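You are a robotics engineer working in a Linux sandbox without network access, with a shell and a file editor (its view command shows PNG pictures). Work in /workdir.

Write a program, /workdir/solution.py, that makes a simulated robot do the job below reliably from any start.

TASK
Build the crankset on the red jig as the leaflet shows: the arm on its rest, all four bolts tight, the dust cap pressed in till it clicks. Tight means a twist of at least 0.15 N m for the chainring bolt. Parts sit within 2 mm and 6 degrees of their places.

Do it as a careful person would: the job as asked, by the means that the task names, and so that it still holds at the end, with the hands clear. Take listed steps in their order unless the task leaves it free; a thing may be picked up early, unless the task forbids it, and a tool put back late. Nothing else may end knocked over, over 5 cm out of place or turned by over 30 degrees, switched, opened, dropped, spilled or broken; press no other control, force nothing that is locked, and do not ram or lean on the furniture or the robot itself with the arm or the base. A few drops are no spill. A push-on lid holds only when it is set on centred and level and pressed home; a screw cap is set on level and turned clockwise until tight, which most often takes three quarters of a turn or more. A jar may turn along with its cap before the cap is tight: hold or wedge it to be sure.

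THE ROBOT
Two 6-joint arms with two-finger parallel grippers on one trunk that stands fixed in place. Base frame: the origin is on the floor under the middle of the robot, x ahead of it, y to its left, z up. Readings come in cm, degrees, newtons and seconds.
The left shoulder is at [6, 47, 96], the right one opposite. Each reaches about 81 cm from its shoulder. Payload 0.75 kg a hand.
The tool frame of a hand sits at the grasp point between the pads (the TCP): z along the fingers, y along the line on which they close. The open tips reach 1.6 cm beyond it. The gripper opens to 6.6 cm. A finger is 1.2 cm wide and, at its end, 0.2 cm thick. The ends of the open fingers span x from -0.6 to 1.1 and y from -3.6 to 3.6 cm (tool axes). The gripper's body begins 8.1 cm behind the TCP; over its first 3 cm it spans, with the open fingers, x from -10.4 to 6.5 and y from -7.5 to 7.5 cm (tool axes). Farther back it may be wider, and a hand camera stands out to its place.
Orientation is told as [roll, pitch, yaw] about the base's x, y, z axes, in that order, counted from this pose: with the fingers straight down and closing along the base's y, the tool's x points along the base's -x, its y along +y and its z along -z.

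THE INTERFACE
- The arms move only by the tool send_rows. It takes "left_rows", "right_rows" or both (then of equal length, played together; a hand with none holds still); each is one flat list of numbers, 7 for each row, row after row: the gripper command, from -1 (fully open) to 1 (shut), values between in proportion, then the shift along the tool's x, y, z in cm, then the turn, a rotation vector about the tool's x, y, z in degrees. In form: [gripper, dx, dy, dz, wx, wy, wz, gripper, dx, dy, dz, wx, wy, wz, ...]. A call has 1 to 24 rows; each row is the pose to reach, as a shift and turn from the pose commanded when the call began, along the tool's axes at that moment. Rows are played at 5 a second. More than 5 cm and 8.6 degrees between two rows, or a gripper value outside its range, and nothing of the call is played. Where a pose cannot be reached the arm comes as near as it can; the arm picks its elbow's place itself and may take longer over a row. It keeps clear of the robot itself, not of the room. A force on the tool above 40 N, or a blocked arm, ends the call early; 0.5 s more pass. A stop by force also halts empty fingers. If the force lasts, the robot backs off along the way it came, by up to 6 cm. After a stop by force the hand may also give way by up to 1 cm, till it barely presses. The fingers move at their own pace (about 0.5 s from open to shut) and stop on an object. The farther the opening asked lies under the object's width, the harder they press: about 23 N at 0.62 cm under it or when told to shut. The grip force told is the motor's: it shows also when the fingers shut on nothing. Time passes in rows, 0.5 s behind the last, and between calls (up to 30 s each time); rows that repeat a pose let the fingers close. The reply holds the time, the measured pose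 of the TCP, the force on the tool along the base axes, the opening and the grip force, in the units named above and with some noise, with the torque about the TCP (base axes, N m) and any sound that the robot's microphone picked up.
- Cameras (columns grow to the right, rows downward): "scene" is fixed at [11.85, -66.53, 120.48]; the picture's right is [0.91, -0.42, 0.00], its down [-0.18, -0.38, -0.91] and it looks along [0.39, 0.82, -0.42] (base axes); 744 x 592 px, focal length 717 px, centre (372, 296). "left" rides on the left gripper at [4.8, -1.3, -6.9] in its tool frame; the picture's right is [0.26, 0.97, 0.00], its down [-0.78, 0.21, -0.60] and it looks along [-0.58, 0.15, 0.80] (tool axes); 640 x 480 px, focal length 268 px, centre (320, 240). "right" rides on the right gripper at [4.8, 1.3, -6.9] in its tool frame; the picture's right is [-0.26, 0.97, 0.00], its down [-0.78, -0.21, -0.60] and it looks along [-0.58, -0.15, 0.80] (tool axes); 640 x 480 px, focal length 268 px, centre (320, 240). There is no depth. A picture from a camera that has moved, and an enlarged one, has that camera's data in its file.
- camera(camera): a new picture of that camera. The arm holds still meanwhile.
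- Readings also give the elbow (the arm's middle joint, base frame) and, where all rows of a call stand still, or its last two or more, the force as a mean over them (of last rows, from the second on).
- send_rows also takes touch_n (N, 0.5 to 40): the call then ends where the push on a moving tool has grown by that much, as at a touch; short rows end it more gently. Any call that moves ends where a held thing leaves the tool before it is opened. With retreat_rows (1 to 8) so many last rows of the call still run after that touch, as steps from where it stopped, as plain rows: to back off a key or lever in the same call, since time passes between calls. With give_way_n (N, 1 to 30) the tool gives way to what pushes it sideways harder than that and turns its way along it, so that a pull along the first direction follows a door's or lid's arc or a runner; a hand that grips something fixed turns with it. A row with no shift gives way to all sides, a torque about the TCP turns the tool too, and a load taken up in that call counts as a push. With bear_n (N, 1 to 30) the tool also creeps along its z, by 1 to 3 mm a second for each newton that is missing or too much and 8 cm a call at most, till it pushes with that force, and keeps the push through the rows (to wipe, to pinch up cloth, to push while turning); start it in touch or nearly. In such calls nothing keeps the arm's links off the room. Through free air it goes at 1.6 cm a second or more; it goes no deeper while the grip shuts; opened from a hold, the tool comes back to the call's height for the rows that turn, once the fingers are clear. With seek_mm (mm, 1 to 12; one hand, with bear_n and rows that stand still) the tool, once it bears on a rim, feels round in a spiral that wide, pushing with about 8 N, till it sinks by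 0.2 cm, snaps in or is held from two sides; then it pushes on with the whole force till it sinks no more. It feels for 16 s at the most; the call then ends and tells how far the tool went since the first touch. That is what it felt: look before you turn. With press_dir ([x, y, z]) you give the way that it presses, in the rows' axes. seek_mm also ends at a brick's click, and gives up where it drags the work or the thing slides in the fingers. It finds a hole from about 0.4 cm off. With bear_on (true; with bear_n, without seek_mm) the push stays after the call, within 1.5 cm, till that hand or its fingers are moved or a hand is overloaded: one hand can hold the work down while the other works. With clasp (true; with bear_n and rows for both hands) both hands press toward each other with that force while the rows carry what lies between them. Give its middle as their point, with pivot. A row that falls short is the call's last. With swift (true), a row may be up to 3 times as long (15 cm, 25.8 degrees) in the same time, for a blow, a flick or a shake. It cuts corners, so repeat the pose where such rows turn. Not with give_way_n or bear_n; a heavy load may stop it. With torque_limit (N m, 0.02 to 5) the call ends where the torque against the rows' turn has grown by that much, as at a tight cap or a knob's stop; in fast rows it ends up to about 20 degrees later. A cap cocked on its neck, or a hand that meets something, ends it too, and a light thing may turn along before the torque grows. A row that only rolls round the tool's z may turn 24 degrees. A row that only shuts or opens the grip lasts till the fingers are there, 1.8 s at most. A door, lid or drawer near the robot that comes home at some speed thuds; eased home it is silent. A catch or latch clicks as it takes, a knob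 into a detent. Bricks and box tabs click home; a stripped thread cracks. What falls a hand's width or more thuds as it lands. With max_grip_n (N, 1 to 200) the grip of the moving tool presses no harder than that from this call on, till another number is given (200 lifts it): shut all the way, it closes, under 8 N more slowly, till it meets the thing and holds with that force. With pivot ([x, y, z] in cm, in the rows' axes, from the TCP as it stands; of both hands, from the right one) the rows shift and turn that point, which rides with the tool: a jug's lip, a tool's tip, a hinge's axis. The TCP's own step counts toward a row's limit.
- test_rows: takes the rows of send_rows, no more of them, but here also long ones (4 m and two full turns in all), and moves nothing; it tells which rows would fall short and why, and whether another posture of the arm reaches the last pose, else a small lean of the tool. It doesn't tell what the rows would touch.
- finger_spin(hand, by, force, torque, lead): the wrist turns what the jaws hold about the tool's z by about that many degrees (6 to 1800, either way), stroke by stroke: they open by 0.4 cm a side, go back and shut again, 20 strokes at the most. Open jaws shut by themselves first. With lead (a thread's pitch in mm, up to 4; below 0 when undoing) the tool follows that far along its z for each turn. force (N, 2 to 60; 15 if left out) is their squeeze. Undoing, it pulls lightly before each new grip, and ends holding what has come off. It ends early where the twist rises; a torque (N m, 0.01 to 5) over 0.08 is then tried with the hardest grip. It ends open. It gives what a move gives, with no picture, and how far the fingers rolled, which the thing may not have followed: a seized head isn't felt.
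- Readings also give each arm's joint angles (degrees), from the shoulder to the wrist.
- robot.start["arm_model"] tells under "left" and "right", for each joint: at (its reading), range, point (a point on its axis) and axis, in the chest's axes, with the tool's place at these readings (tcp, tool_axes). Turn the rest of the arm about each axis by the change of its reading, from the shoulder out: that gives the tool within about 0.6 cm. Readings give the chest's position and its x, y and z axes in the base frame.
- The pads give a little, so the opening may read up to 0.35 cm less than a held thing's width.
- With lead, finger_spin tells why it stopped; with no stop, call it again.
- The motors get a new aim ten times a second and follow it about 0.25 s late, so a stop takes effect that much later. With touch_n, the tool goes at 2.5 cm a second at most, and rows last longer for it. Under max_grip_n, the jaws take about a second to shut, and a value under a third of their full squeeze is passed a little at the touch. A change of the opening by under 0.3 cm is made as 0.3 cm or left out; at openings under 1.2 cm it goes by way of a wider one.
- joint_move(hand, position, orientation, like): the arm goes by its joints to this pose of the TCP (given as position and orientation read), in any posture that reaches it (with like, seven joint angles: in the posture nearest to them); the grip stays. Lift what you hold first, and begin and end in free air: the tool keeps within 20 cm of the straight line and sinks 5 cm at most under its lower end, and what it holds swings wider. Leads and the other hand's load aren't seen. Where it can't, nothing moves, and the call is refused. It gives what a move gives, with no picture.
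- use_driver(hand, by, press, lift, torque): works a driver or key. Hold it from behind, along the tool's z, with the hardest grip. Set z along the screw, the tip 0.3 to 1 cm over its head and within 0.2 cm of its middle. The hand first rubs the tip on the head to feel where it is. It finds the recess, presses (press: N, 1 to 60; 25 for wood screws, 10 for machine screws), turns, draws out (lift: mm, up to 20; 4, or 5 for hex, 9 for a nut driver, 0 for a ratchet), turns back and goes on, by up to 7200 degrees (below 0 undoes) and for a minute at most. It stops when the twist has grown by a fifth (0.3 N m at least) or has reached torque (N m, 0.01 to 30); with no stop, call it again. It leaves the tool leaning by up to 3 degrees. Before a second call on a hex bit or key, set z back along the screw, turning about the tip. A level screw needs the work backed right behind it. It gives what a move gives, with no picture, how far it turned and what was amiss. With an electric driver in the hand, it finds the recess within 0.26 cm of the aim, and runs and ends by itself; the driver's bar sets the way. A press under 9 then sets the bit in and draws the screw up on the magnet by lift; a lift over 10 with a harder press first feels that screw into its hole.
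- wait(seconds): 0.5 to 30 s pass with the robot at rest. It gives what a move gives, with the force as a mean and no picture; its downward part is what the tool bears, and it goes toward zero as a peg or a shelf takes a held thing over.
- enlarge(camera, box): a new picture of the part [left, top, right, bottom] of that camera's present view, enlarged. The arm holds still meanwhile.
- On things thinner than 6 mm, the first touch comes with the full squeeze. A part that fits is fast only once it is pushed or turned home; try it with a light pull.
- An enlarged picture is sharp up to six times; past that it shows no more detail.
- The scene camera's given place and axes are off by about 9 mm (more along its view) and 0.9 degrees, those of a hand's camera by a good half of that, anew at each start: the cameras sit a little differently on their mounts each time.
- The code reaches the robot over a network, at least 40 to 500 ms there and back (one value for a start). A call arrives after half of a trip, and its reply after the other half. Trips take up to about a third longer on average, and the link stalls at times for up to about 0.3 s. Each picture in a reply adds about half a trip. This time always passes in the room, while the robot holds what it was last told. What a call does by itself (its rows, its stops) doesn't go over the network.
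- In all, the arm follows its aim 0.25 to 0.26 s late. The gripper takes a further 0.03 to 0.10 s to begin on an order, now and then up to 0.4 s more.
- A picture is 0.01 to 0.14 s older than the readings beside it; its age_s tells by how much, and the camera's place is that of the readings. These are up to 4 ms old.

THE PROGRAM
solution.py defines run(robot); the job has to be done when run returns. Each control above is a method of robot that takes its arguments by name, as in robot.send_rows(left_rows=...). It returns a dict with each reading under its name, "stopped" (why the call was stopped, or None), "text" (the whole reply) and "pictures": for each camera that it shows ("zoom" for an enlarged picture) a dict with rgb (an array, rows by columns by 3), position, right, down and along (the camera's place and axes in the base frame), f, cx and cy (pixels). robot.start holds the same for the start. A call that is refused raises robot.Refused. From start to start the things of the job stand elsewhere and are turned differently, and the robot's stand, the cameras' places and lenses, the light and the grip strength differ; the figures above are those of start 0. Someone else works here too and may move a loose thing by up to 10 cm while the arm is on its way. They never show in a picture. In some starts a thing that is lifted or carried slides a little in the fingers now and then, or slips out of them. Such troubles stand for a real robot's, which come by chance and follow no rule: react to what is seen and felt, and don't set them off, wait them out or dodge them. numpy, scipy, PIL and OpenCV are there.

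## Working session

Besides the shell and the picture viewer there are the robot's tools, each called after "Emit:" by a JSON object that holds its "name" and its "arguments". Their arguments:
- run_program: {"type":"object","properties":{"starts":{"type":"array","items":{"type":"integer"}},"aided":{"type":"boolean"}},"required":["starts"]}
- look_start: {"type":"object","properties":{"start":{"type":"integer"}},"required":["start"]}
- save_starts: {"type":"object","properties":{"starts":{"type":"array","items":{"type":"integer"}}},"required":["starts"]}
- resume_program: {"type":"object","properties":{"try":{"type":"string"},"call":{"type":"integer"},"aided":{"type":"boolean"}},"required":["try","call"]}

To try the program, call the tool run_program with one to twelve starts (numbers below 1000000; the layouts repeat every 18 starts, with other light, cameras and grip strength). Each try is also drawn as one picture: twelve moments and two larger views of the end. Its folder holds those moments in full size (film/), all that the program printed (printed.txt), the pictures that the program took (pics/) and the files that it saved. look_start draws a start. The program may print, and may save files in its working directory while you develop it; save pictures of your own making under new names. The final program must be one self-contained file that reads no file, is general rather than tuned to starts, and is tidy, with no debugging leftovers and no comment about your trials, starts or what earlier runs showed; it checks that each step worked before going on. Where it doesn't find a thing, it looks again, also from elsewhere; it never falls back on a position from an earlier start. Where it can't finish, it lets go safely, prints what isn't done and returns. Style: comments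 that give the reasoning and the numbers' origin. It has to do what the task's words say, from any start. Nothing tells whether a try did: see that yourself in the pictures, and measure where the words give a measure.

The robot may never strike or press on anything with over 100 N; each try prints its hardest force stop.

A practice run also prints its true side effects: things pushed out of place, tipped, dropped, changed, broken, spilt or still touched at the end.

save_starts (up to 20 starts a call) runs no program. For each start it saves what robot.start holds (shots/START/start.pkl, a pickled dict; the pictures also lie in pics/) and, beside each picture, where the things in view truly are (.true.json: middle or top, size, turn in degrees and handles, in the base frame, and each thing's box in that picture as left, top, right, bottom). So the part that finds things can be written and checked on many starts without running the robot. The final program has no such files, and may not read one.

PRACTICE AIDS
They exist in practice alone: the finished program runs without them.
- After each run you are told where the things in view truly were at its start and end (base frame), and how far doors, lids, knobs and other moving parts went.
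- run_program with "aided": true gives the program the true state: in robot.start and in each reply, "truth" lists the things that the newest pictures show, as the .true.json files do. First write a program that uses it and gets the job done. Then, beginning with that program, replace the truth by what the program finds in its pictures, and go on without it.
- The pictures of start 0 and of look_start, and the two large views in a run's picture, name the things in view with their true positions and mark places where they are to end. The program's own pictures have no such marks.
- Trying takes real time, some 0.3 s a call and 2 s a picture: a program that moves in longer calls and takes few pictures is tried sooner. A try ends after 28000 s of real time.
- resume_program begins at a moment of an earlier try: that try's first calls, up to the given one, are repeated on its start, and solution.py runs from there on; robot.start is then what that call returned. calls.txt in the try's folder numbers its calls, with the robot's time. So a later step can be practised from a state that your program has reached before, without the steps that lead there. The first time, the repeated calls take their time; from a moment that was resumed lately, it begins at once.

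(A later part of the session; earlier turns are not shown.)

```bash
cd /workdir && cat src/e_calib.py src/f_room.py
```

```text
# ---------------------------------------------------------------------------------------------
# Calibration.  The hand lies some degrees from where it is read, and its camera sits loosely.
# The fingers' outlines give the camera's seat; a few views of a fixed slab give the joints' zeros.
# ---------------------------------------------------------------------------------------------

OFFSET_SPREAD = np.array([0.15, 0.15, 0.15, 3.0, 3.0, 3.0])
MOUNT_SPREAD = np.array([0.45, 0.45, 0.45, 0.35, 0.35, 0.35])
TABLE_GREEN = np.array([0.93, 1.0, 0.915])  # of the square-rooted picture, in white light


def tints(view):
    """Red against green and green against blue, free of brightness."""
    r, g, b = cv2.split(view.image * view.arm.gains)
    total = r + g + b + 0.15
    return (r - g) / total, (g - b) / total


def balance_colours(view):
    """Take the camera's colour cast out: the greenest sixth of a view from above is the table."""
    pixels = view.image[(finger_cover(view) == 0) & (view.image.max(2) > 0.35)][::7]
    green = pixels[:, 1] ** 2 / (pixels[:, 0] ** 1.6 * pixels[:, 2] ** 0.4 + 1e-3)
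    table = np.median(pixels[green > np.percentile(green, 84)], 0)
    view.arm.gains = (TABLE_GREEN * table[1] / table).astype(np.float32)


def redness(view):
    warm, yellow = tints(view)
    return np.clip(np.minimum(warm - 0.055, 0.45 * warm - yellow) * 40, -1, 1)


def woodness(view):
    warm, yellow = tints(view)
    return np.clip(np.minimum.reduce([warm - 0.005, yellow - 0.04, yellow - 0.6 * warm]) * 60, -1, 1)


def is_green(view):
    warm, yellow = tints(view)
    return ((warm < -0.008) & (yellow > 0.005)).astype(np.uint8)


def is_orange(view):
    warm, yellow = tints(view)
    return (warm > 0.075) & (yellow > 0.065)


def finger_cover(view):
    """1 where a finger (with a margin) hides the room."""
    cover = np.zeros(view.rgb.shape[:2], np.uint8)
    for s in (1, -1):
        corners = [(x, s * (view.width / 2 + out), z) for z, xs, outs in
                   ((1.7, (-0.25, 0.9), (-0.08, 0.35)), (-4.5, (-2.5, 2.3), (0.45, 3.4)))
                   for x in xs for out in outs]
        u = view.project(apply(inv(view.arm.mount), corners)).clip(-20000, 20000)
        cv2.fillConvexPoly(cover, cv2.convexHull(u.astype(np.int32)), 1)
    return cover


def seat_camera(view):
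    """Set the camera's place on the hand from the black fingers' outlines; give their edge points."""
    light = view.image.max(2)
    dark = np.clip((np.percentile(light, 15) * 1.55 - light) * 15, -1, 1).astype(np.float32)
    maps = [cv2.GaussianBlur(dark, (0, 0), blur) for blur in (10, 5, 2)]
    edges, nominal = finger_edges(view.width), inv(nominal_mount(view.arm.side))
    _, n = view.trace(nominal, edges)

    def score(steps, stage):
        m, k = nominal @ from_steps(steps), int(3 * stage)
        u = view.project(edges[:, :3] @ m[:, :3, :3].transpose(0, 2, 1) + m[:, None, :3, 3])
        gap = n * (10, 6, 3)[k]
        return (sample(maps[k], u - gap) - sample(maps[k], u + gap)).mean(1)

    steps = climb(score, (0.45, 0.45, 0.45, 0.2, 0.2, 0.2), 600, 7)
    for reach in (6, 4, 2, 2):
        u, n = view.trace(nominal @ from_steps(steps), edges)
        found, ok = view.nearest_edges(u, n, reach, light)

        def misses(s):
            u = view.project(apply(nominal @ from_steps(s), edges[ok, :3]))
            return np.r_[((u - found[ok]) * n[ok]).sum(1) / max(0.4, reach / 5), s / MOUNT_SPREAD]

        steps = least_squares(misses, steps, loss="cauchy").x
    view.arm.mount = inv(nominal @ from_steps(steps))
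    return view, edges[ok, :3], found[ok], n[ok]


def slab_guess(view, colour, corners, top):
    """Rough pose of a slab from the largest patch of its colour; its long side runs along y."""
    patch = ((colour(view) > 0) & (finger_cover(view) == 0)).astype(np.uint8)
    patch = cv2.morphologyEx(patch, cv2.MORPH_OPEN, np.ones((7, 7), np.uint8))
    count, labels, stats, _ = cv2.connectedComponentsWithStats(patch)
    best = None
    for i in np.flatnonzero(stats[1:, cv2.CC_STAT_AREA] > 500) + 1:
        points = view.on_level(np.argwhere(labels == i)[::5, ::-1], TABLE + top)
        points = points[norm(points - view.camera[:3, 3], axis=1) < 60]
        if len(points) > 100 and (best is None or len(points) > len(best)):
            best = points
    if best is None:
        return None
    middle = np.percentile(best, (2, 98), 0).mean(0)
    return flat(middle[0], middle[1], TABLE, -90) @ shift(-corners[:, 0].mean())


def find_slab(view, colour, shape, corners, top, guess, spread, sway):
    """Match a slab's colour along its rim, then fit its edges.  The camera may sway by `sway`."""
    inside = (colour(view) * (1 - finger_cover(view))).astype(np.float32)
    maps = [cv2.GaussianBlur(inside, (0, 0), blur) for blur in (7, 3, 1.5)]
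    rim = prism(corners, top, top, corners.mean(0), 14, 0.03)
    outward = np.cross(rim[:, 3:], UP)
    wrist = shift(*wrist_of(view.tool))
    spreads = np.array([spread, spread, 0.1 + 0.1 * sway, 1.5 * spread, sway, sway, sway])

    def poses(s):
        zero = np.zeros((len(s), 3))
        return (wrist @ from_steps(np.c_[zero, s[:, 4:]]) @ inv(wrist) @ guess
                @ from_steps(np.c_[s[:, :3], zero[:, :2], s[:, 3]]))

    def score(s, stage):
        k, m = int(3 * stage), inv(view.camera) @ poses(s)
        gap = outward * (1.2, 0.7, 0.4)[k]
        points = np.vstack([rim[:, :3] - gap, rim[:, :3] + gap, rim[:, :3] + gap - top * UP])
        u = view.project(points @ m[:, :3, :3].transpose(0, 2, 1) + m[:, None, :3, 3])
        v = sample(maps[k], u, cv2.BORDER_CONSTANT).reshape(len(s), 3, -1)
        return (v[:, 0] - np.minimum(v[:, 1], v[:, 2])).mean(1) - 0.004 * ((s / spreads) ** 2).sum(1)

    pose = poses(climb(score, spreads, 700, 9)[None])[0]
    loose = np.array([0.3, 0.3, 0.3, 0.8, 0.8, 0.8]) * min(1, 0.3 + sway)
    return find(view, shape, pose, loose, 4 * loose, 700)


def calibrate(arm, fingers, fits, pose):
    """Joint zeros, camera seat and the slab's level pose that explain all the edge points."""
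    nominal = nominal_mount(arm.side)
    start = np.r_[arm.offsets, to_steps(inv(nominal) @ arm.mount), pose[:3, 3], yaw_of(pose)]

    def misses(x, sigma):
        mount, slab = nominal @ from_steps(x[6:12]), flat(*x[12:])
        arm.set_offsets(x[:6])
        view, points, found, n = fingers
        out = [((view.project(apply(inv(mount), points)) - found) * n).sum(1) / 0.5]
        for view, points, found, n in (f.sights[0] for f in fits):
            m = inv(view.tool @ mount) @ slab
            out.append(((view.project(apply(m, points)) - found) * n).sum(1) / sigma)
        # The robust loss must not discount the priors, so each is given in many small shares.
        priors = np.r_[x[:6] / OFFSET_SPREAD, x[6:12] / MOUNT_SPREAD, (x[14] - TABLE) / 0.3]
        return np.concatenate(out + [np.tile(priors / 3, 40)])

    for sigma in (20, 3, 0.7):
        start = least_squares(misses, start, loss="cauchy", args=(sigma,), max_nfev=25).x
    arm.mount = nominal @ from_steps(start[6:12])
    left = misses(start, 1.0)[len(fingers[1]):]
    parts = np.split(left, np.cumsum([len(f.sights[0][1]) for f in fits]))[:-1]
    return flat(*start[12:]), [float(np.median(np.abs(p))) for p in parts]


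# ---------------------------------------------------------------------------------------------
# Keeping clear.  The room is a list of upright blocks, the hand a list of balls.
# ---------------------------------------------------------------------------------------------

TABLE_BLOCK = np.array([(50, 0, 0, 80, 120, 0, 0, TABLE)], float)
# Each group begins with its slab.  The leaflet stands behind the jig, leaning back.
JIG_BLOCKS = np.array([(6.4, 0, 0, 12.6, 6.2, 0, 0, PLATE_TOP), (0, 27, 0, 22, 8, 0, 0, 22)]
                      + [pillar(*d) for d in JIG_DRUMS])

# The ring board: origin midway between the rings, which lie on two rails.
RING_STAND, RING_SPACING = 2.9, 18.4
RING_BOARD_BLOCKS = np.array([(-0.7, 0, 0, 18.5, 10, 0, 0, BOARD_TOP), (-0.7, 0, 0, 17, 5.5, 0, 0, 2.55)])

# The places on the crank board.  The hex key stands in a holder, its handle across the board;
# it counts as a wall, since the hand comes down from above.
CRANK_STAND = shift(-10.45, 4.6, 2.5)
SPACER_PEGS = [shift(x, -3.6, 2.7) for x in (-2.1, 1.9, 5.9, 9.9)]
BOLT_CUPS = [shift(x, y, 2.0) for x in (-14.1, -10.1) for y in (-7.8, -3.6)]
BOARD_BLOCKS = np.array([(0, 0, 0, 16, 10, 0, 0, BOARD_TOP), pillar(13, 5.5, 1.4, 0, 6.0),
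                         (13, 5.5, 90, 3.7, 0, 1.2, 0, 13.7),
                         pillar(-10.45, 4.6, 1.6, 0, 2.5), pillar(4.0, 4.6, 1.2, 0, 3.7)]
                        + [pillar(*p[:2, 3], 0.65, 0, 2.65) for p in SPACER_PEGS]
                        + [pillar(*p[:2, 3], 1.0, 0, 3.1) for p in BOLT_CUPS])

# Balls (x, y, z, radius) in the tool frame, with some margin except at the fingers' ends.
# A finger's y counts from its inner face.
FINGER_BALLS = np.array([(0.1, 0.15, 1.25, 0.3), (0.55, 0.15, 1.25, 0.3), (0.0, 0.4, 0.5, 0.5),
                         (0.65, 0.4, 0.5, 0.5), (0.2, 0.7, -0.6, 1.0), (0.0, 1.3, -2.3, 1.7),
                         (-0.3, 1.8, -4.5, 2.4)])
BODY_BALLS = np.array([(-0.8, y, -7.9, 2.9) for y in (-6.5, -3.3, 0, 3.3, 6.5)]
                      + [(5.3, y, -7.7, 2.0) for y in (-1.4, 1.4)]
                      + [(-8.3, 0, -10.3, 3.6), (-1, 0, -12, 3.8), (0, 0, -16, 3.8), (0, 0, -20, 4)])


def hand_balls(opening):
    finger = FINGER_BALLS + (0, opening / 2, 0, 0)
    return np.vstack([finger, finger * (1, -1, 1, 1), BODY_BALLS])


def placed(pose, blocks):
    """The blocks of a thing that stands at this pose."""
    middles = apply(pose, np.c_[blocks[:, :2], np.zeros(len(blocks))])
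    return np.c_[middles[:, :2], blocks[:, 2] + yaw_of(pose), blocks[:, 3:6],
                 blocks[:, 6:] + middles[:, 2:]]


def corners_of(block):
    """Points that span a block."""
    x, y, yaw, half_x, half_y, radius, bottom, top = block
    rim = polar(1, np.arange(22.5, 360, 45))
    rim = 1.08 * radius * rim + np.sign(rim) * (half_x, half_y, 0)
    return np.vstack([apply(flat(x, y, z, yaw), rim) for z in (bottom, top)])


def within(block, points):
    """Which points lie over or under a block."""
    at = from_steps(np.pad(np.reshape(points, (-1, 3))[:, :2], ((0, 0), (0, 4))))
    return clearance([(*block[:6], -1, 1)], np.zeros((1, 4)), at) < 0


def underside(blocks):
    """Points (as balls) on the lower rims of a thing's blocks."""
    points = [apply(flat(x, y, bottom, yaw), polar(radius, np.arange(0, 360, 45)) + (along, 0, 0))
              for x, y, yaw, half, _, radius, bottom, _ in blocks
              for along in np.linspace(-half, half, int(half) + 1)]
    return np.pad(np.vstack(points), ((0, 0), (0, 1)))


def clearance(blocks, balls, poses):
    """The least gap between the blocks and the balls, for each pose of the balls' frame."""
    poses = np.asarray(poses, np.float32)
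    p = balls[:, :3].astype(np.float32) @ np.swapaxes(poses[..., :3, :3], -1, -2)
    p += poses[..., None, :3, 3]
    least = np.full(p.shape[:-1], np.inf, np.float32)
    low, high = p.reshape(-1, 3).min(0), p.reshape(-1, 3).max(0)
    for x, y, yaw, half_x, half_y, radius, bottom, top in blocks:
        if norm(np.clip((x, y), low[:2], high[:2]) - (x, y)) > half_x + half_y + radius + 7:
            continue  # too far off to matter
        local = np.abs((p[..., :2] - (x, y)) @ turn(2, yaw)[:2, :2]) - (half_x, half_y)
        side = norm(local.clip(0), axis=-1) + local.max(-1).clip(None, 0) - radius
        height = np.maximum(p[..., 2] - top, bottom - p[..., 2])
        gap = np.hypot(side.clip(0), height.clip(0)) + np.maximum(side, height).clip(None, 0)
        least = np.minimum(least, gap)
    return (least - balls[:, 3]).min(-1)
```

```bash
cd /workdir && cat src/g_arm.py
```

```text
# ---------------------------------------------------------------------------------------------
# Moving.  Each soft joint stops short of its command by an angle that depends on the way it
# last ran (friction), so commands lead the wanted angle by that much; the leads are learned.
# ---------------------------------------------------------------------------------------------

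FULL_STRETCH = 60.3  # of 60.6 from shoulder to wrist
PLAY = np.array([0.16, 0.96, 0.5, 0.15, 0.18, 0.18])  # half the friction band of each joint
STILL = np.array([0.02, 0.02, 0.03, 0.05, 0.04, 0.1])  # smaller steps are not worth making
FINE_JOINTS = [1, 3, 4, 5]
STIFFNESS = np.array([43, 265, 227, 10.4, 37, 10.4])  # N m a radian, measured under load
TIP = np.array([0.32, 0.0, 1.6])  # midway between the fingers' ends, in the tool frame


class Mishap(Exception):
    """A step went wrong and may be tried again."""


class Unreachable(Mishap):
    """A step cannot be done from where things are."""


class Arm(Model):
    def __init__(self, robot, side):
        super().__init__(side)
        self.robot = robot
        self.bias, self.opening, self.learned = np.zeros(3), 6.6, np.zeros(6)
        self.heard_click = False
        self.table_rise = 0.0  # how much higher than thought this arm has felt the table
        self.take(robot.start)
        self.aim = self.reading
        self.load = self.held = None  # the part in the fingers, and its pose in the tool frame

    def take(self, reply):
        self.reply = reply
        self.heard_click |= "click" in reply["text"]
        self.reading = read_pose(reply, self.side)
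        self.width = reply[self.side + "_width"]
        self.q = backward(self.shoulder, shift(*self.bias) @ self.reading)

    @property
    def tool(self):
        return self.true_pose(self.q)

    def strain(self, tools):
        """How awkward each pose is; infinite where it, or 3 cm over it, is out of reach.

        A nearly straight arm or wrist is close to a singularity, where it moves inexactly.
        """
        _, _, elbow, roll, pitch, spin = np.moveaxis(self.joints_for(tools), -1, 0)
        out = wrist_of(tools) - self.base
        stretch = np.maximum(norm(out, axis=-1), norm(out + 3 * UP, axis=-1))
        cost = (((stretch - 54).clip(0) / 3) ** 2 + ((32 - pitch).clip(0) / 10) ** 2
                + (roll / 70) ** 2 + (spin / 110) ** 2)
        return np.where((stretch < FULL_STRETCH - 0.2) & (pitch > 13) & (pitch < 120) & (elbow < 168)
                        & (np.abs(roll) < 100) & (np.abs(spin) < 160), cost, np.inf)

    def bearing(self, point):
        return np.degrees(np.arctan2(point[1] - self.base[1], point[0] - self.base[0]))

    def slack(self, q):
        """The command under which each joint rests amid its friction band: weight pulls it down."""
        reach = norm((wrist_of(forward(self.shoulder, q)) - self.shoulder)[:2])
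        return q + self.learned + np.array([0, -0.025 * reach, -0.5, 0, 0.08, 0])

    def view_from(self, picture):
        """A picture's data tell the hand's pose without the readings' small steady error."""
        view = View(self, picture)
        error = forward(self.shoulder, view.q)[:3, 3] - self.reading[:3, 3] - self.bias
        self.bias = self.bias + (0.15 if self.bias.any() else 1) * error.clip(-0.1, 0.1)
        self.q = view.q
        return view

    def look(self):
        view = self.view_from(self.robot.camera(camera=self.side)["pictures"][self.side])
        self.lens = view.f, view.centre
        return view

    def zoom(self, points, most=6.0):
        """An enlarged picture that just holds these points."""
        f, centre = self.lens
        p = apply(inv(self.tool @ self.mount), np.reshape(points, (-1, 3)))
        u = centre + f * p[:, :2] / np.maximum(p[:, 2:], 1.0)
        size = np.array([640, 480])
        half = size * np.clip((np.ptp(u, axis=0) / size).max(), 1 / most, 1) / 2
        middle = np.clip((u.min(0) + u.max(0)) / 2, half, size - half)
        box = [int(round(x)) for x in (*(middle - half), *(middle + half))]
        return self.view_from(self.robot.enlarge(camera=self.side, box=box)["pictures"]["zoom"])

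    def anchor(self, tool=None):
        """Rows count from a command that is never told; an absolute move makes it known."""
        aim = forward(self.shoulder, self.slack(self.q if tool is None else self.joints_for(tool)))
        angles = Rotation.from_matrix((aim @ FINGERS_DOWN)[:3, :3]).as_euler("xyz", degrees=True)
        try:
            self.take(self.robot.joint_move(hand=self.side, position=aim[:3, 3].tolist(),
                                            orientation=angles.tolist(),
                                            like=list(self.reply[self.side + "_joint angles"])))
        except self.robot.Refused as refusal:
            dbg("REFUSED", refusal)  # DEV
            return  # the command as reckoned stays good to some millimetres
        self.aim = aim

    def send(self, aims, openings=None, **options):
        """Play commanded poses, one to a row or more if it is long, in as few calls as can be."""
        rows, longest = [(self.aim, self.opening)], 3 if options.get("swift") else 1
        for aim, opening in zip(aims, openings or [self.opening] * len(aims)):
            last, step = rows[-1][0], to_steps(inv(rows[-1][0]) @ aim)
            count = int(max(norm(step[:3]) / 4.9, norm(step[3:]) / 8.5) / longest) + 1
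            rows += [(last @ from_steps(step * (i + 1) / count), opening) for i in range(count)]
        for first in range(1, len(rows), 24):
            part = rows[first:first + 24]
            numbers = [[np.clip(1 - opening / 3.3, -1, 1), *to_steps(inv(self.aim) @ pose)]
                       for pose, opening in part]
            self.take(self.robot.send_rows(**{self.side + "_rows": np.ravel(numbers).tolist()},
                                           **options))
            self.aim, self.opening = part[-1]
            if self.reply["stopped"]:
                self.aim = forward(self.shoulder, self.slack(self.q))  # it stays where it is
                raise Mishap(f"the {self.side} arm stopped: {self.reply['stopped']}")

    def between(self, start, end, pace):
        """Poses from start to end, `pace` cm or 2.4 times as many degrees apart at most."""
        move = end[:3, 3] - start[:3, 3]
        spin = to_steps(inv(start) @ end)[3:]
        count = max(norm(move) / pace, norm(spin) / min(7.4, 2.4 * pace))
        # The last steps are short, so that the lagging arm cuts no corner and does not overshoot.
        times = np.arange(1, np.ceil(count) + 1) / max(np.ceil(count), 1) if count > 1 else [1.0]
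        if norm(move) > 1.5 and pace > 1:
            times = np.r_[times[:-1], 1 - 0.4 / len(times), 1 - 0.12 / len(times), 1]
        poses = [shift(*(t * move)) @ start @ from_steps(np.r_[0, 0, 0, t * spin]) for t in times]
        for i, pose in enumerate(poses):
            out = wrist_of(pose) - self.base
            poses[i] = shift(*(out * min(0, FULL_STRETCH / norm(out) - 1))) @ pose
        return poses

    def route(self, targets, pace, start=None):
        poses, here = [], self.tool if start is None else start
        for target in targets:
            qa, qb = self.joints_for(here), self.joints_for(target)
            if abs(qa[5] - qb[5]) > 140:  # the short way round might pass the wrist's stop
                middle = self.true_pose((qa + qb) / 2)
                middle[:3, 3] = (here[:3, 3] + target[:3, 3]) / 2
                poses, here = poses + self.between(here, middle, pace), middle
            poses, here = poses + self.between(here, target, pace), target
        return poses

    def commands(self, poses):
        """Commands that lead each joint by its friction, and the way in which each ran last."""
        aims, turning_point, way = [], self.q.copy(), np.zeros(6)
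        for pose in poses:
            q = self.joints_for(pose)
            step = q - turning_point
            runs = (np.abs(step) > STILL) | (step * way > 0)
            way = np.where(runs, np.sign(step), way)
            turning_point = np.where(runs, q, turning_point)
            aims.append(forward(self.shoulder, self.slack(q) + way * PLAY))
        return aims, way

    def go(self, *targets, pace=3.6, opening=None, free=True):
        """Straight lines through the targets.  In free air, what is missed is learned."""
        before, poses = self.q, self.route(targets, pace)
        aims, way = self.commands(poses)
        self.opening = self.opening if opening is None else opening
        self.send(aims)
        if free:
            wanted = self.joints_for(poses[-1])
            ran = (way != 0) & (np.abs(wanted - before) > 0.3)
            self.learned = self.learned + 0.3 * ran * np.clip(wanted - self.q, -1.5, 1.5)
            self.robot.notes.append(("go", self.side, before, wanted, self.q, way, backward(self.shoulder, self.aim), self.reply["time"], self.load and self.load.kind.name))  # DEV

    def travel(self, blocks, *targets, opening=None):
        """Up, over and down to the first target, just high enough for the hand and its load."""
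        balls = hand_balls(max(self.width, opening or 0))
        if self.load:
            bulk = underside(self.load.kind.blocks)
            balls = np.vstack([balls, np.c_[apply(self.held, bulk[:, :3]), bulk[:, 3]]])
        ends = self.tool, targets[0]
        margin = min(1.5, clearance(blocks, balls, ends).max())
        for level in TABLE + np.arange(2, 24, 1.5):
            corners = [raised(end, level - end[2, 3]) if end[2, 3] < level else end for end in ends]
            crossing = corners[:1] + self.route(corners[1:], 1.5, corners[0])
            if clearance(blocks, balls, crossing).min() >= margin:
                break
        # The arm trails its command and cuts corners, so it goes a little higher on a long way.
        extra = min(1.5, 0.15 * norm(ends[0][:2, 3] - ends[1][:2, 3]))
        corners = [raised(end, level + extra - end[2, 3]) for end in ends if end[2, 3] < level + extra]
        self.go(*corners, *targets, opening=opening)

    def fine_step(self, point, miss):
        """Joint steps that shift `point` (tool frame) and turn the heading by `miss`.

        The waist and the elbow stay put: their long levers make their steps too coarse.
        """
        tool, slopes, step = self.tool, [], np.zeros(6)
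        for joint in FINE_JOINTS:
            other = self.true_pose(self.q + 0.01 * np.eye(6)[joint])
            slopes.append(self.miss(other, point, tool) / 0.01)
        step[FINE_JOINTS] = np.linalg.solve(np.array(slopes).T, miss)
        return step

    def miss(self, target, point, tool=None):
        """The shift of `point` and the turn about the upright that lead to the target."""
        tool = self.tool if tool is None else tool
        return np.r_[apply(target, point) - apply(tool, point), to_steps(target @ inv(tool))[5]]

    def settle(self, target, tolerance):
        """Trim the fingers' ends onto a target; tolerance: (sideways, upright)."""
        tapper, miss = Tapper(self, target, TIP), self.miss(target, TIP)
        for _ in range(4):
            if norm(miss[:2]) < tolerance[0] and abs(miss[2]) < tolerance[1]:
                break
            miss = tapper.tap(0.2, 0.0)
            tapper.deepen(-0.7 * miss[2])
        return miss

    def grip(self, opening, **options):
        self.opening = opening
        self.send([self.aim], **options)

    def relax(self):
        """Stop pressing: command each joint to where it is."""
        self.send([forward(self.shoulder, self.slack(self.q))])

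    def bear_down(self, force):
        """Push straight down with the fingers' ends, then let up.

        Each joint is bent by just its share of the force; a command that merely lay deeper would
        push sideways as well.  A friction of up to 8 N fades while the push lasts.
        """
        q, tip = self.q, apply(self.tool, TIP)
        levers = np.array([(tip - apply(self.true_pose(q + step), TIP))[2]
                           for step in 0.01 * np.eye(6)]) / np.radians(0.01) / 100
        bend = np.degrees(force * levers / STIFFNESS) + PLAY * np.clip(levers / 0.05, -1, 1)
        self.send([forward(self.shoulder, self.slack(q) + share * bend)
                   for share in (0.2, 0.4, 0.55, 0.7, 0.85, 1, 1, 1, 1, 1, 0.6, 0.3, 0)])

    def viewpoint(self, blocks, point, distance, swing=0.0, lean=0.0):
        """A pose that points at `point`, as near as may be to this distance, swing and lean."""
        wishes = [(distance + back, swing + aside, more) for back in (0, 3, 7, 12)
                  for aside in range(-45, 46, 15) for more in LEANS]
        poses = np.array([reach_to(point, self.bearing(point) + s, k, d) for d, s, k in wishes])
        cost = 0.3 * self.strain(poses) + (((wishes - np.array([distance, swing, lean]))
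                                            / (3, 25, 15)) ** 2).sum(1)
        cost[clearance(blocks, hand_balls(self.opening), poses) < 1.2] = np.inf
        if not np.isfinite(cost.min()):
            raise Unreachable(f"the {self.side} hand cannot look there")
        return poses[np.argmin(cost)]


def reach_to(point, heading, lean, back=0.0):
    """The tool pose with the fingers' ends at `point`, or `back` short of it."""
    return shift(*point) @ tool_axes(heading, lean) @ shift(*(-TIP - back * UP))


def raised(pose, height):
    return shift(0, 0, height) @ pose


class Tapper:
    """Sets a held part down again and again.  Each move lands some 0.5 mm off at random, more
    than most fits allow, so the mean miss is trimmed away and a lucky tap goes in."""

    def __init__(self, arm, target, point):
        self.arm, self.point, self.target, self.count = arm, point, target, 0
        self.command = arm.slack(arm.q + arm.fine_step(point, arm.miss(target, point)))
        self.down = arm.fine_step(point, [0, 0, -1, 0])
        self.last = arm.slack(arm.q)

    def aim_at(self, target):
        self.command = self.command + self.arm.fine_step(
            self.point, self.arm.miss(target, self.point, self.target))
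        self.target = target

    def level(self, depth, way, command=None):
        command = self.command if command is None else command
        return command + depth * self.down + way * PLAY[1] * np.eye(6)[1]

    def deepen(self, depth):
        self.command = self.command + depth * self.down

    def play(self, commands):
        self.arm.send([forward(self.arm.shoulder, c) for c in commands])
        return self.arm.miss(self.target, self.point)

    def land(self):
        """Come down onto a surface near the target, with some 3 N, and let up at once.

        The last of the way is the shoulder's alone, so that a stopped hand does not creep.
        """
        sink = np.degrees(1 / norm((self.target[:3, 3] - self.arm.base)[:2])) * np.eye(6)[1]
        rows = [self.level(-0.4, 1) + depth * sink for depth in (0, 0.3, 0.55, 0.8, 0.8)]
        return self.play([self.level(-0.8, 1)] + rows + [self.level(-0.4, 0) + 0.4 * sink])

    def tap(self, lift, press):
        """Up by `lift`, over, and down till `press` under the target; gives what is missing."""
        rows = [self.level(-lift, -1, self.last)] * (self.count > 0) + [self.level(-lift, -1)]
        miss = self.play(rows + [self.level(depth, 1) for depth in (-lift / 2, min(press, 0.05), press)])
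        self.last, self.count = self.command, self.count + 1
        gain = max(0.35, 0.9 / self.count)
        self.command = self.command + self.arm.fine_step(self.point, miss * (gain, gain, 0, gain))
        dbg("     tap", turn(2, -self.arm.q[0])[:3, :3] @ miss[:3] * 10, miss[3])  # DEV
        return miss
```

```bash
cd /workdir && cat src/h_survey.py
```

```text
# ---------------------------------------------------------------------------------------------
# Finding the jig, the boards and the parts.
# ---------------------------------------------------------------------------------------------

# Views for calibration, in the slab's frame: (point, distance, swing, lean).  They turn each
# wrist joint well both ways.
JIG_SIGHTS = (((5, 0, 1), 16, 0, 8), ((1, 0, 4), 7, 45, 0), ((1, 0, 4), 7, -45, 0),
              ((0, 0, 4), 6, 0, 25))
BOARD_SIGHTS = (((0, 0, 2), 22, -25, 10), ((-9, -3, 2), 12, 20, 0), ((6, -5, 2), 14, -45, 0),
                ((-4, -4, 2), 13, -20, 28))
TABLE_GRID = np.stack(np.meshgrid(np.arange(15.0, 85), np.arange(-65.0, 75), TABLE), -1)[:, :, 0]
GOOD_SHARE = 0.5  # a part in plain view shows 0.7 to 0.95 of its edges, anything else under 0.4


def specks(view, blocks):
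    """Pixels of small things on the table or the boards, the most striking first.

    On a top view of the picture, a small thing has edges in all directions, unlike a board's rim
    or a shadow; the weaker direction is its score.  What the blocks hide is left out.
    """
    hidden = finger_cover(view)
    for points in map(corners_of, blocks):
        if apply(inv(view.camera), points)[:, 2].min() > 1:
            outline = cv2.convexHull(view.pixels(points).clip(-9999, 9999).astype(np.int32))
            cv2.fillConvexPoly(hidden, outline, 1)
    eye, line = view.camera[:3, 3], np.arange(-36, 36, 0.15)
    grid = np.stack(np.meshgrid(line + eye[0], line + eye[1], TABLE + 1), -1)[:, :, 0]
    u = view.pixels(grid)
    clear = 1 - cv2.dilate(hidden, np.ones((5, 5), np.uint8)).astype(np.float32)
    seen = ((sample(clear, u, cv2.BORDER_CONSTANT) > 0.99) & ((grid - eye) @ view.camera[:3, 2] > 3)
            & (norm(grid - eye, axis=-1) < 1.8 * (eye[2] - TABLE))).astype(np.float32)
    top = sample(view.image, u)
    top /= cv2.GaussianBlur(top.mean(2) + 0.05, (0, 0), 10)[..., None]
    gx, gy = (cv2.Sobel(top, -1, *k, scale=1 / 8) * cv2.erode(seen, None)[..., None]
              for k in ((1, 0), (0, 1)))
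    xx, xy, yy = (cv2.GaussianBlur(a.sum(2), (0, 0), 3.5) for a in (gx * gx, gx * gy, gy * gy))
    score = np.sqrt(np.maximum((xx + yy) / 2 - np.hypot((xx - yy) / 2, xy), 0))
    score += 0.2 * cv2.GaussianBlur(sample(is_orange(view).astype(np.float32), u) * seen, (0, 0), 6)
    peaks = (score == cv2.dilate(score, np.ones((15, 15), np.uint8))) & (seen > 0) & (score > 0.04)
    return u[peaks][np.argsort(-score[peaks])]


def match(view, kind, guess, radius):
    """The best fit of a part that lies about level within `radius` of a guess, turned any way."""
    if kind.small:
        yaws, spread = np.arange(0, kind.period, 20), (0.08, 0.08, 0.07, 0.1, 0.1, 8)
    else:
        yaws, spread = np.arange(0, kind.period, 4), (0.2, 0.2, 0.2, 0.5, 1.5, 2)
    spread = np.array(spread) * (1, 1, 1, 1, 1, 0.001 if kind.round else 1)
    poses = scan(view, kind.shape, guess, radius, yaws, 5 if kind.period == 360 else 3)
    return max((find(view, kind.shape, pose, spread) for pose in poses), key=lambda f: f.share)


class Part:
    def __init__(self, kind, pose):
        self.kind, self.pose, self.lost = kind, pose, False


class Finder:
    """The two arms, and what is known of the room."""

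    def __init__(self, robot):
        self.robot = robot
        self.left, self.right = self.arms = Arm(robot, "left"), Arm(robot, "right")
        self.slabs, self.fixtures, self.parts = TABLE_BLOCK, np.zeros((0, 8)), []
        self.bare = np.zeros(TABLE_GRID.shape[:2], np.uint8)

    def furnish(self, pose, blocks):
        self.slabs = np.vstack([self.slabs, placed(pose, blocks[:1])])
        self.fixtures = np.vstack([self.fixtures, placed(pose, blocks[1:])])

    def things(self, without=None):
        """The blocks of all that stands on the slabs, but for parts in hand and one more."""
        skip = (without, self.left.load, self.right.load)
        return np.vstack([self.fixtures] + [placed(p.pose, p.kind.blocks) for p in self.parts
                                            if p not in skip and not p.lost])

    def room(self, without=None):
        return np.vstack([self.slabs, self.things(without)])

    def ground(self, point):
        return max(slab[7] for slab in self.slabs if within(slab, point)[0] or slab[7] == TABLE)

    def park(self, arm):
        """Fold an arm away before its own shoulder, out of the other's reach."""
        home = reach_to(np.array([29.0, 1.06 * arm.shoulder[1], TABLE + 22]), 0, 0)
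        if norm(arm.tool[:3, 3] - home[:3, 3]) > 3:
            arm.travel(self.room(), home)

    def use(self, arm):
        self.park(self.right if arm is self.left else self.left)

    def look_from(self, arm, point, distance, swing=0.0):
        """The camera sees a wide band across the point that the fingers aim at, 14 cm deep."""
        self.use(arm)
        arm.opening = 6.6
        arm.travel(self.room(), arm.viewpoint(self.room(), point, distance, swing))
        return arm.look()

    def learn_arm(self, arm, colour, shape, corners, top, blocks, sights):
        """Calibrate an arm on a slab, and enter that slab; gives its pose."""
        view = arm.view_from(self.robot.start["pictures"][arm.side])
        arm.lens = view.f, view.centre
        fingers = seat_camera(view)
        balance_colours(view)
        for station in (None, (38, 0.3), (38, 0.7), (38, 0.0), (48, 0.4)):
            arm.set_offsets(np.zeros(6))
            if station:
                view = self.look_from(arm, (station[0], station[1] * arm.shoulder[1], TABLE), 28)
            pose, fits = slab_guess(view, colour, corners, top), []
            if pose is None:
                continue
            for sight, loose in zip((None,) + sights, [(4, 2.5), (1.5, 1)] + [(0.5, 0.4)] * 3):
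                if sight:
                    room = np.vstack([self.room(), placed(pose, blocks)])
                    arm.travel(room, arm.viewpoint(room, apply(pose, sight[0]), *sight[1:]))
                    view = arm.look()
                fits.append(find_slab(view, colour, shape, corners, top, pose, *loose))
                if fits[-1].share < 0.15:
                    break
                pose, misses = calibrate(arm, fingers, fits, pose)
            else:
                dbg(arm.side, arm.offsets, pose[:3, 3], round(yaw_of(pose), 1), np.array(misses), np.array([f.share for f in fits]))  # DEV
                if np.median(misses) < 1.0:  # pixels
                    arm.set_level(TABLE - pose[2, 3])
                    pose = flat(*pose[:2, 3], TABLE, yaw_of(pose))
                    self.furnish(pose, blocks)
                    return pose
        raise Mishap(f"the {arm.side} hand's camera finds no board to go by")

    def sight(self, arm, part, radius):
        """Fit a part that is within `radius` of where it is thought to be."""
        kind, guess = part.kind, part.pose
        if kind.small:
            view = arm.zoom(ball(apply(guess, kind.middle), kind.size + radius))
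            found = match(view, kind, guess, radius)
        else:
            view = arm.look()
            found = find(view, kind.shape, guess, (radius / 2, radius / 2, 0.15, 0.5, 1.5, 3 * radius),
                         count=900)
        show("sight", view, (kind.shape, found.pose))  # DEV
        dbg("  sight", kind.name, found.share, to_steps(inv(guess) @ found.pose))  # DEV
        return found

    def map_table(self, view):
        green = sample(is_green(view) & (1 - finger_cover(view)), view.pixels(TABLE_GRID),
                       cv2.BORDER_CONSTANT)
        self.bare |= green & (norm(TABLE_GRID - view.camera[:3, 3], axis=-1) < 50)

    def small_parts(self, view, kinds, zone):
        """Enlarge the specks of a view that lie in a zone; yields the new parts of these kinds."""
        pixels = specks(view, self.things())
        for pixel in pixels[within(zone, view.on_level(pixels, TABLE + 1))][:7]:
            # The speck may lie on any slab that its ray meets.
            places = [(*view.on_level(pixel, z + 0.6)[:2], z) for z in np.unique(self.slabs[:, 7])]
            places = [p for p in places if abs(self.ground(p) - p[2]) < 0.01] or places
            if clearance(self.things(), np.array([(0, 0, 0.6, 0)]), shift(*places[0])) < 0.3:
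                continue
            zoom = view.arm.zoom(np.vstack([ball(p + 0.6 * UP, 2.3) for p in places]))
            found, form = max(((match(zoom, form, shift(*p), 1.0), form) for p in places
                               for kind in kinds for form in kind.forms), key=lambda x: x[0].share)
            show("speck", zoom, (form.shape, found.pose))  # DEV
            dbg("  speck", form.name, form is form.upright, found.share, found.seen, found.pose[:3, 3])  # DEV
            if found.share > GOOD_SHARE and found.seen > 50:
                x, y, z = found.pose[:3, 3]
                level = min(places, key=lambda p: abs(p[2] - z))[2]
                yield Part(form, flat(x, y, level, yaw_of(found.pose)))

    def large_part(self, view, kind, guess, radius):
        """A ring or the crank near a guess: on its stand, or else on a board or the table."""
        for z in (guess[2, 3], TABLE + BOARD_TOP, TABLE):
            found = match(view, kind, raised(guess, z - guess[2, 3]), radius)
            show("large", view, (kind.shape, found.pose))  # DEV
            dbg("  large", kind.name, found.share, found.seen, found.pose[:3, 3], yaw_of(found.pose))  # DEV
            if found.share > GOOD_SHARE and found.seen > 100:
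                return Part(kind, found.pose)
        return None

    def search(self, part, radius=13.0):
        """Look for a part from ever other sides, about where it last was."""
        kind, last = part.kind.upright, apply(part.pose, part.kind.middle) * (1, 1, 0) + TABLE * UP
        arms = sorted(self.arms, key=lambda arm: norm(last - arm.base))
        for back, swing in ((2, 0), (-7, 0), (11, 0), (2, 45), (2, -45)):
            for arm in [arm for arm in arms if norm(last - arm.base) < 80]:
                try:
                    view = self.look_from(arm, last - polar(back, arm.bearing(last) + swing), 18, swing)
                except Unreachable:
                    continue
                if kind.small:
                    found = next(self.small_parts(view, [kind], pillar(*last[:2], radius, 0, 0)), None)
                else:
                    found = self.large_part(view, kind, part.pose, radius)
                if found:
                    part.kind, part.pose, part.lost = found.kind, found.pose, False
                    return
        raise Unreachable(f"the {kind.name} is nowhere to be seen")
```

```bash
cd /workdir && cat src/i_handle.py
```

```text
# ---------------------------------------------------------------------------------------------
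# Handling parts: choosing a grasp, taking a part, and setting it down.
# ---------------------------------------------------------------------------------------------

GAP = 1.2  # the fingers open this much wider than the part
PADS = shift(0.32, 0, 1.2)  # where the pads bear, in the tool frame
DETOUR = 2.5  # what setting a part down on the way costs, next to the grasps' awkwardness


def transfers(kind, here, there):
    """The cost of each grasp from here to there, for each turn that leaves the part the same."""
    steps = range(0, len(HEADINGS), kind.period // HEADING_STEP)
    return here[..., None, :, :] + np.stack([np.roll(there, -k, -2) for k in steps], -3)


def cheapest(kind, here, there):
    return transfers(kind, here, there).min((-3, -2, -1))


class Handler(Finder):
    def grasp_costs(self, arm, part, poses, gap=GAP):
        """What each of a part's grasps costs, with the part at this pose or at each of these."""
        kind = part.kind
        tools = poses[..., None, None, :, :] @ kind.grasps[kind.taken]
        cost = arm.strain(tools) + (LEANS / 30) ** 2
        ok = np.isfinite(cost)
        if ok.any():
            room, balls = self.room(part), hand_balls(kind.width + gap)
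            ends = balls[:, 2] > 0
            body = clearance(room, balls[~ends], tools[ok])
            clear = np.minimum(body, clearance(room, balls[ends], tools[ok]) + 0.1) > 0
            cost[ok] += np.where(clear, 2 * (1 - body).clip(0) ** 2, np.inf)
        table = np.full(poses.shape[:-2] + kind.grasps.shape[:2], np.inf)
        table[..., kind.taken, :] = cost
        return table

    def plan(self, arm, part, goal):
        """The best grasp for a transfer, and the goal turned as that grasp needs it."""
        kind = part.kind
        total = transfers(kind, *(self.grasp_costs(arm, part, pose) for pose in (part.pose, goal)))
        k, i, j = np.unravel_index(np.argmin(total), total.shape)
        if not np.isfinite(total[k, i, j]):
            raise Mishap(f"the {kind.name} cannot be reached")
        dbg("  plan", arm.side, total[k, i, j], "lean", LEANS[j])  # DEV
        return kind.grasps[i, j], goal @ turn(2, k * kind.period)

    def spots(self, part, arms):
        """Poses on bare table that suit these arms, and what their want of room costs."""
        kind = part.kind
        bare = cv2.morphologyEx(self.bare, cv2.MORPH_CLOSE, np.ones((5, 5), np.uint8))
        rim = cv2.distanceTransform(np.pad(bare, 1), cv2.DIST_L2, 5)[1:-1, 1:-1]
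        places = TABLE_GRID[::2, ::2][rim[::2, ::2] > 2.5]
        far = np.max([np.abs(norm((places - arm.base)[:, :2], axis=1) - 45) for arm in arms], 0)
        places, far = places[far < 27], far[far < 27]
        yaws = np.arange(0, 360, 15) if kind.period == 360 else [0]
        poses = np.array([flat(*p, yaw) @ shift(-kind.middle[0]) for p in places for yaw in yaws])
        if not len(poses):
            raise Unreachable("no bare place on the table has been seen")
        outline = underside(kind.blocks) + (0, 0, 0.5, 0)
        cells = (outline[:, :2] @ poses[:, :2, :2].transpose(0, 2, 1) + poses[:, None, :2, 3]
                 - TABLE_GRID[0, 0, :2])
        free = np.minimum(clearance(self.room(part)[1:], outline, poses),
                          sample(rim, cells, cv2.BORDER_CONSTANT).min(1) - 0.5)
        cost = np.where(free > 0.7, 0.3 * (3.5 - free).clip(0) ** 2, np.inf)
        best = np.argsort(np.repeat(far, len(yaws)) + 2 * cost)[:1400 // kind.taken.sum()]
        return poses[best], cost[best]

    def bring_in_reach(self, part, goal):
        """Only the left arm reaches the jig.  Where it cannot well take the part there in one
        grasp, either arm first moves the part to a better place on the table."""
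        kind, left = part.kind, self.left
        there = self.grasp_costs(left, part, goal)
        direct = cheapest(kind, self.grasp_costs(left, part, part.pose), there)
        if direct < there.min() + DETOUR + 1:
            return
        spots, cost = self.spots(part, self.arms)
        onward = cost + cheapest(kind, self.grasp_costs(left, part, spots), there) + DETOUR
        totals = np.array([onward + cheapest(kind, self.grasp_costs(arm, part, part.pose),
                                             self.grasp_costs(arm, part, spots)) for arm in self.arms])
        k, i = np.unravel_index(np.argmin(totals), totals.shape)
        dbg("  direct", direct, "relay", totals[k, i], self.arms[k].side, spots[i][:3, 3], yaw_of(spots[i]))  # DEV
        if totals[k, i] < direct:
            self.move(self.arms[k], part, spots[i])
        elif not np.isfinite(direct):
            raise Unreachable(f"the {kind.name} cannot be brought to its place")

    def stand_up(self, part):
        """A lying part is taken leaning to one side and put down leaning to the other.  Where the
        hand cannot lean that way, it first lays the part down in a better direction."""
        kind, options = part.kind, []
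        for arm in self.arms:
            spots, cost = self.spots(part, [arm])
            here, laid = (self.grasp_costs(arm, part, poses) for poses in (part.pose, spots))
            stood = spots[:, None] @ kind.stood
            there = (self.grasp_costs(arm, part, stood) + cost[:, None, None, None]
                     + 3 * np.linspace(0, 1, len(kind.stood))[:, None, None] ** 2)
            direct = cheapest(kind, here, there)
            i, j = np.unravel_index(np.argmin(direct), direct.shape)
            options.append((direct[i, j], arm, stood[i, j], spots[i]))
            turned = cheapest(kind, here, laid) + cheapest(kind, laid, there.min((0, 1))) + cost
            options.append((turned.min() + DETOUR, arm, spots[np.argmin(turned)], None))
        cost, arm, goal, standing = min(options, key=lambda option: option[0])
        dbg("  stand up", [round(o[0], 1) for o in options], goal[:3, 3])  # DEV
        if not np.isfinite(cost):
            raise Unreachable(f"the lying {kind.name} cannot be stood up")
        self.move(arm, part, goal)
        if standing is not None:
            part.kind, part.pose = kind.upright, standing

    def move(self, arm, part, goal):
        self.set_down(arm, self.pick(arm, part, goal))

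    def look_at_load(self, arm, view):
        """Fit the part in the fingers; it may have slid along the pads and swung between them."""
        kind, pads = arm.load.kind, inv(arm.held) @ PADS
        spin, best = 0.01 if kind.round else 1.0, None
        for slide, swing in ((0.1, 2), (0.4, 9)):
            rock = 7 if kind is SPACER else 0.3 + 0.3 * swing  # a spacer is held along two lines
            found = find(view, about(kind.shape, pads), view.tool @ PADS,
                         (slide, 0.03 + 0.2 * slide, slide, rock, swing, spin), count=400 + 100 * swing)
            dbg("  load", found.share, to_steps(inv(view.tool @ PADS) @ found.pose))  # DEV
            if best is None or found.share > best.share + 0.08:
                best = found
            if best.share > 0.65:
                break
        arm.held = inv(view.tool) @ best.pose @ inv(pads)
        show("load", view, (kind.shape, view.tool @ arm.held))  # DEV

    def holds(self, arm, kind):
        """The pads give a little, and a bolt's head has flats."""
        return -0.45 < arm.width - kind.width < 0.25

    def pick(self, arm, part, goal):
        """Take a part so that it can be set at `goal`; gives the goal as the grasp needs it turned."""
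        kind = part.kind
        self.use(arm)
        grasp, _ = self.plan(arm, part, goal)
        arm.travel(self.room(), raised(part.pose @ grasp, 3.5), opening=kind.width + GAP)
        found = self.sight(arm, part, 1.2)
        if found.share < GOOD_SHARE:
            part.lost = True
            raise Mishap(f"the {kind.name} is not where it was")
        part.pose = raised(found.pose, part.pose[2, 3] - found.pose[2, 3])
        grasp, goal = self.plan(arm, part, goal)
        target = found.pose @ grasp
        arm.go(raised(target, 3.0), raised(target, 1.5), target, pace=2.5)
        miss = arm.settle(target, (0.2, kind.depth_tolerance))
        arm.grip(0)
        dbg("  gripped", miss, "width", arm.width, arm.reply[arm.side + "_grip_force"])  # DEV
        if not self.holds(arm, kind):
            raise Mishap(f"the {kind.name} is not in the fingers")
        held = inv(arm.tool) @ found.pose
        arm.load, arm.held = part, shift(0, (inv(grasp) - held)[1, 3], 0) @ held
        arm.go(raised(target, 1.0), raised(target, 2.2), pace=1.2, free=False)
        return goal

    def let_go(self, arm):
        """Open the fingers and rise clear."""
        part, start = arm.load, arm.tool
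        part.pose, arm.load = start @ arm.held, None
        arm.grip(part.kind.width + GAP)
        arm.go(raised(start, 1.2), raised(start, 3.0), pace=1.5, free=False)

    def view_of_load(self, arm, *more):
        """A picture of the part in the fingers and of these points, as large as they allow."""
        kind = arm.load.kind
        if not self.holds(arm, kind):
            raise Mishap(f"the {kind.name} has slipped from the fingers")
        if not kind.small:
            return arm.look()
        middle = apply(arm.tool @ arm.held, kind.middle)
        return arm.zoom(np.vstack([ball(middle, kind.size + 0.3), *more]))

    def set_down(self, arm, goal):
        """Put the part in the fingers on the table."""
        part = arm.load
        arm.travel(self.room(), raised(goal @ inv(arm.held), 1.5 + arm.table_rise))
        self.look_at_load(arm, self.view_of_load(arm))
        tapper = Tapper(arm, raised(goal @ inv(arm.held), arm.table_rise), arm.held[:3, 3])
        for _ in range(4):
            depth = tapper.land()[2]
            dbg("  down", depth, arm.table_rise, arm.reply[arm.side + "_contact_force"])  # DEV
            if depth < 0.2:
                break
            tapper.aim_at(raised(tapper.target, -depth))  # it has met nothing yet
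        if part.kind.small and part.kind is part.kind.upright:
            arm.table_rise = np.clip((arm.tool @ arm.held - goal)[2, 3], -0.5, 0.6)
        self.let_go(arm)
        part.pose = flat(*part.pose[:2, 3], goal[2, 3], yaw_of(part.pose))

    def insert(self, arm, goal, entry, landmark, place, aside=(0, 0, 0)):
        """Bring the part in the fingers into a close fit that begins `entry` over its seat `goal`.

        The part and a landmark (a shape at `place`) are measured in one picture, taken with the
        part a little `aside` where it would hide the landmark.  Gives the Tapper that got it in.
        """
        kind, seat = arm.load.kind, goal
        for attempt, short in enumerate((0.04, 0.08, 0.0, 0.04, 0.12, -0.04)):
            hover = shift(*aside) @ raised(seat, entry + 1.0) @ inv(arm.held)
            if attempt:
                arm.go(raised(arm.tool, 1.0), hover, pace=1.0, free=False)
            else:
                arm.travel(self.room(), raised(hover, 1.5), hover)
            view = self.view_of_load(arm, ball(raised(seat, entry)[:3, 3], kind.size + 0.4))
            self.look_at_load(arm, view)
            found = find(view, landmark, place, (0.08, 0.08, 0.05, 0.1, 0.1, 0.3))
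            show("mark", view, (kind.shape, view.tool @ arm.held), (landmark, found.pose))  # DEV
            dbg("  mark", found.share, to_steps(inv(place) @ found.pose), "tilt", tilt_of(view.tool @ arm.held))  # DEV
            seat = flat(*found.pose[:3, 3], yaw_of(found.pose)) @ inv(place) @ goal
            # Under load the hand creeps outward, so the aim is a little short, and it is varied.
            mouth = shift(*polar(-short, arm.q[0], entry)) @ seat
            if kind.round:
                mouth = flat(*mouth[:3, 3], yaw_of(arm.tool @ arm.held))
            if any(aside) or tilt_of(arm.tool @ arm.held) > 1:
                arm.go(raised(mouth, 0.8) @ inv(arm.held), pace=1.0)
            tapper = Tapper(arm, mouth @ inv(arm.held), arm.held[:3, 3])
            for _ in range(5):
                depth = tapper.tap(0.3, 0.4)[2]
                if depth > 0.15:
                    return tapper
                if depth < -0.12:  # it has not come down yet
                    tapper.deepen(-depth)
        raise Mishap(f"the {kind.name} does not go in")
```

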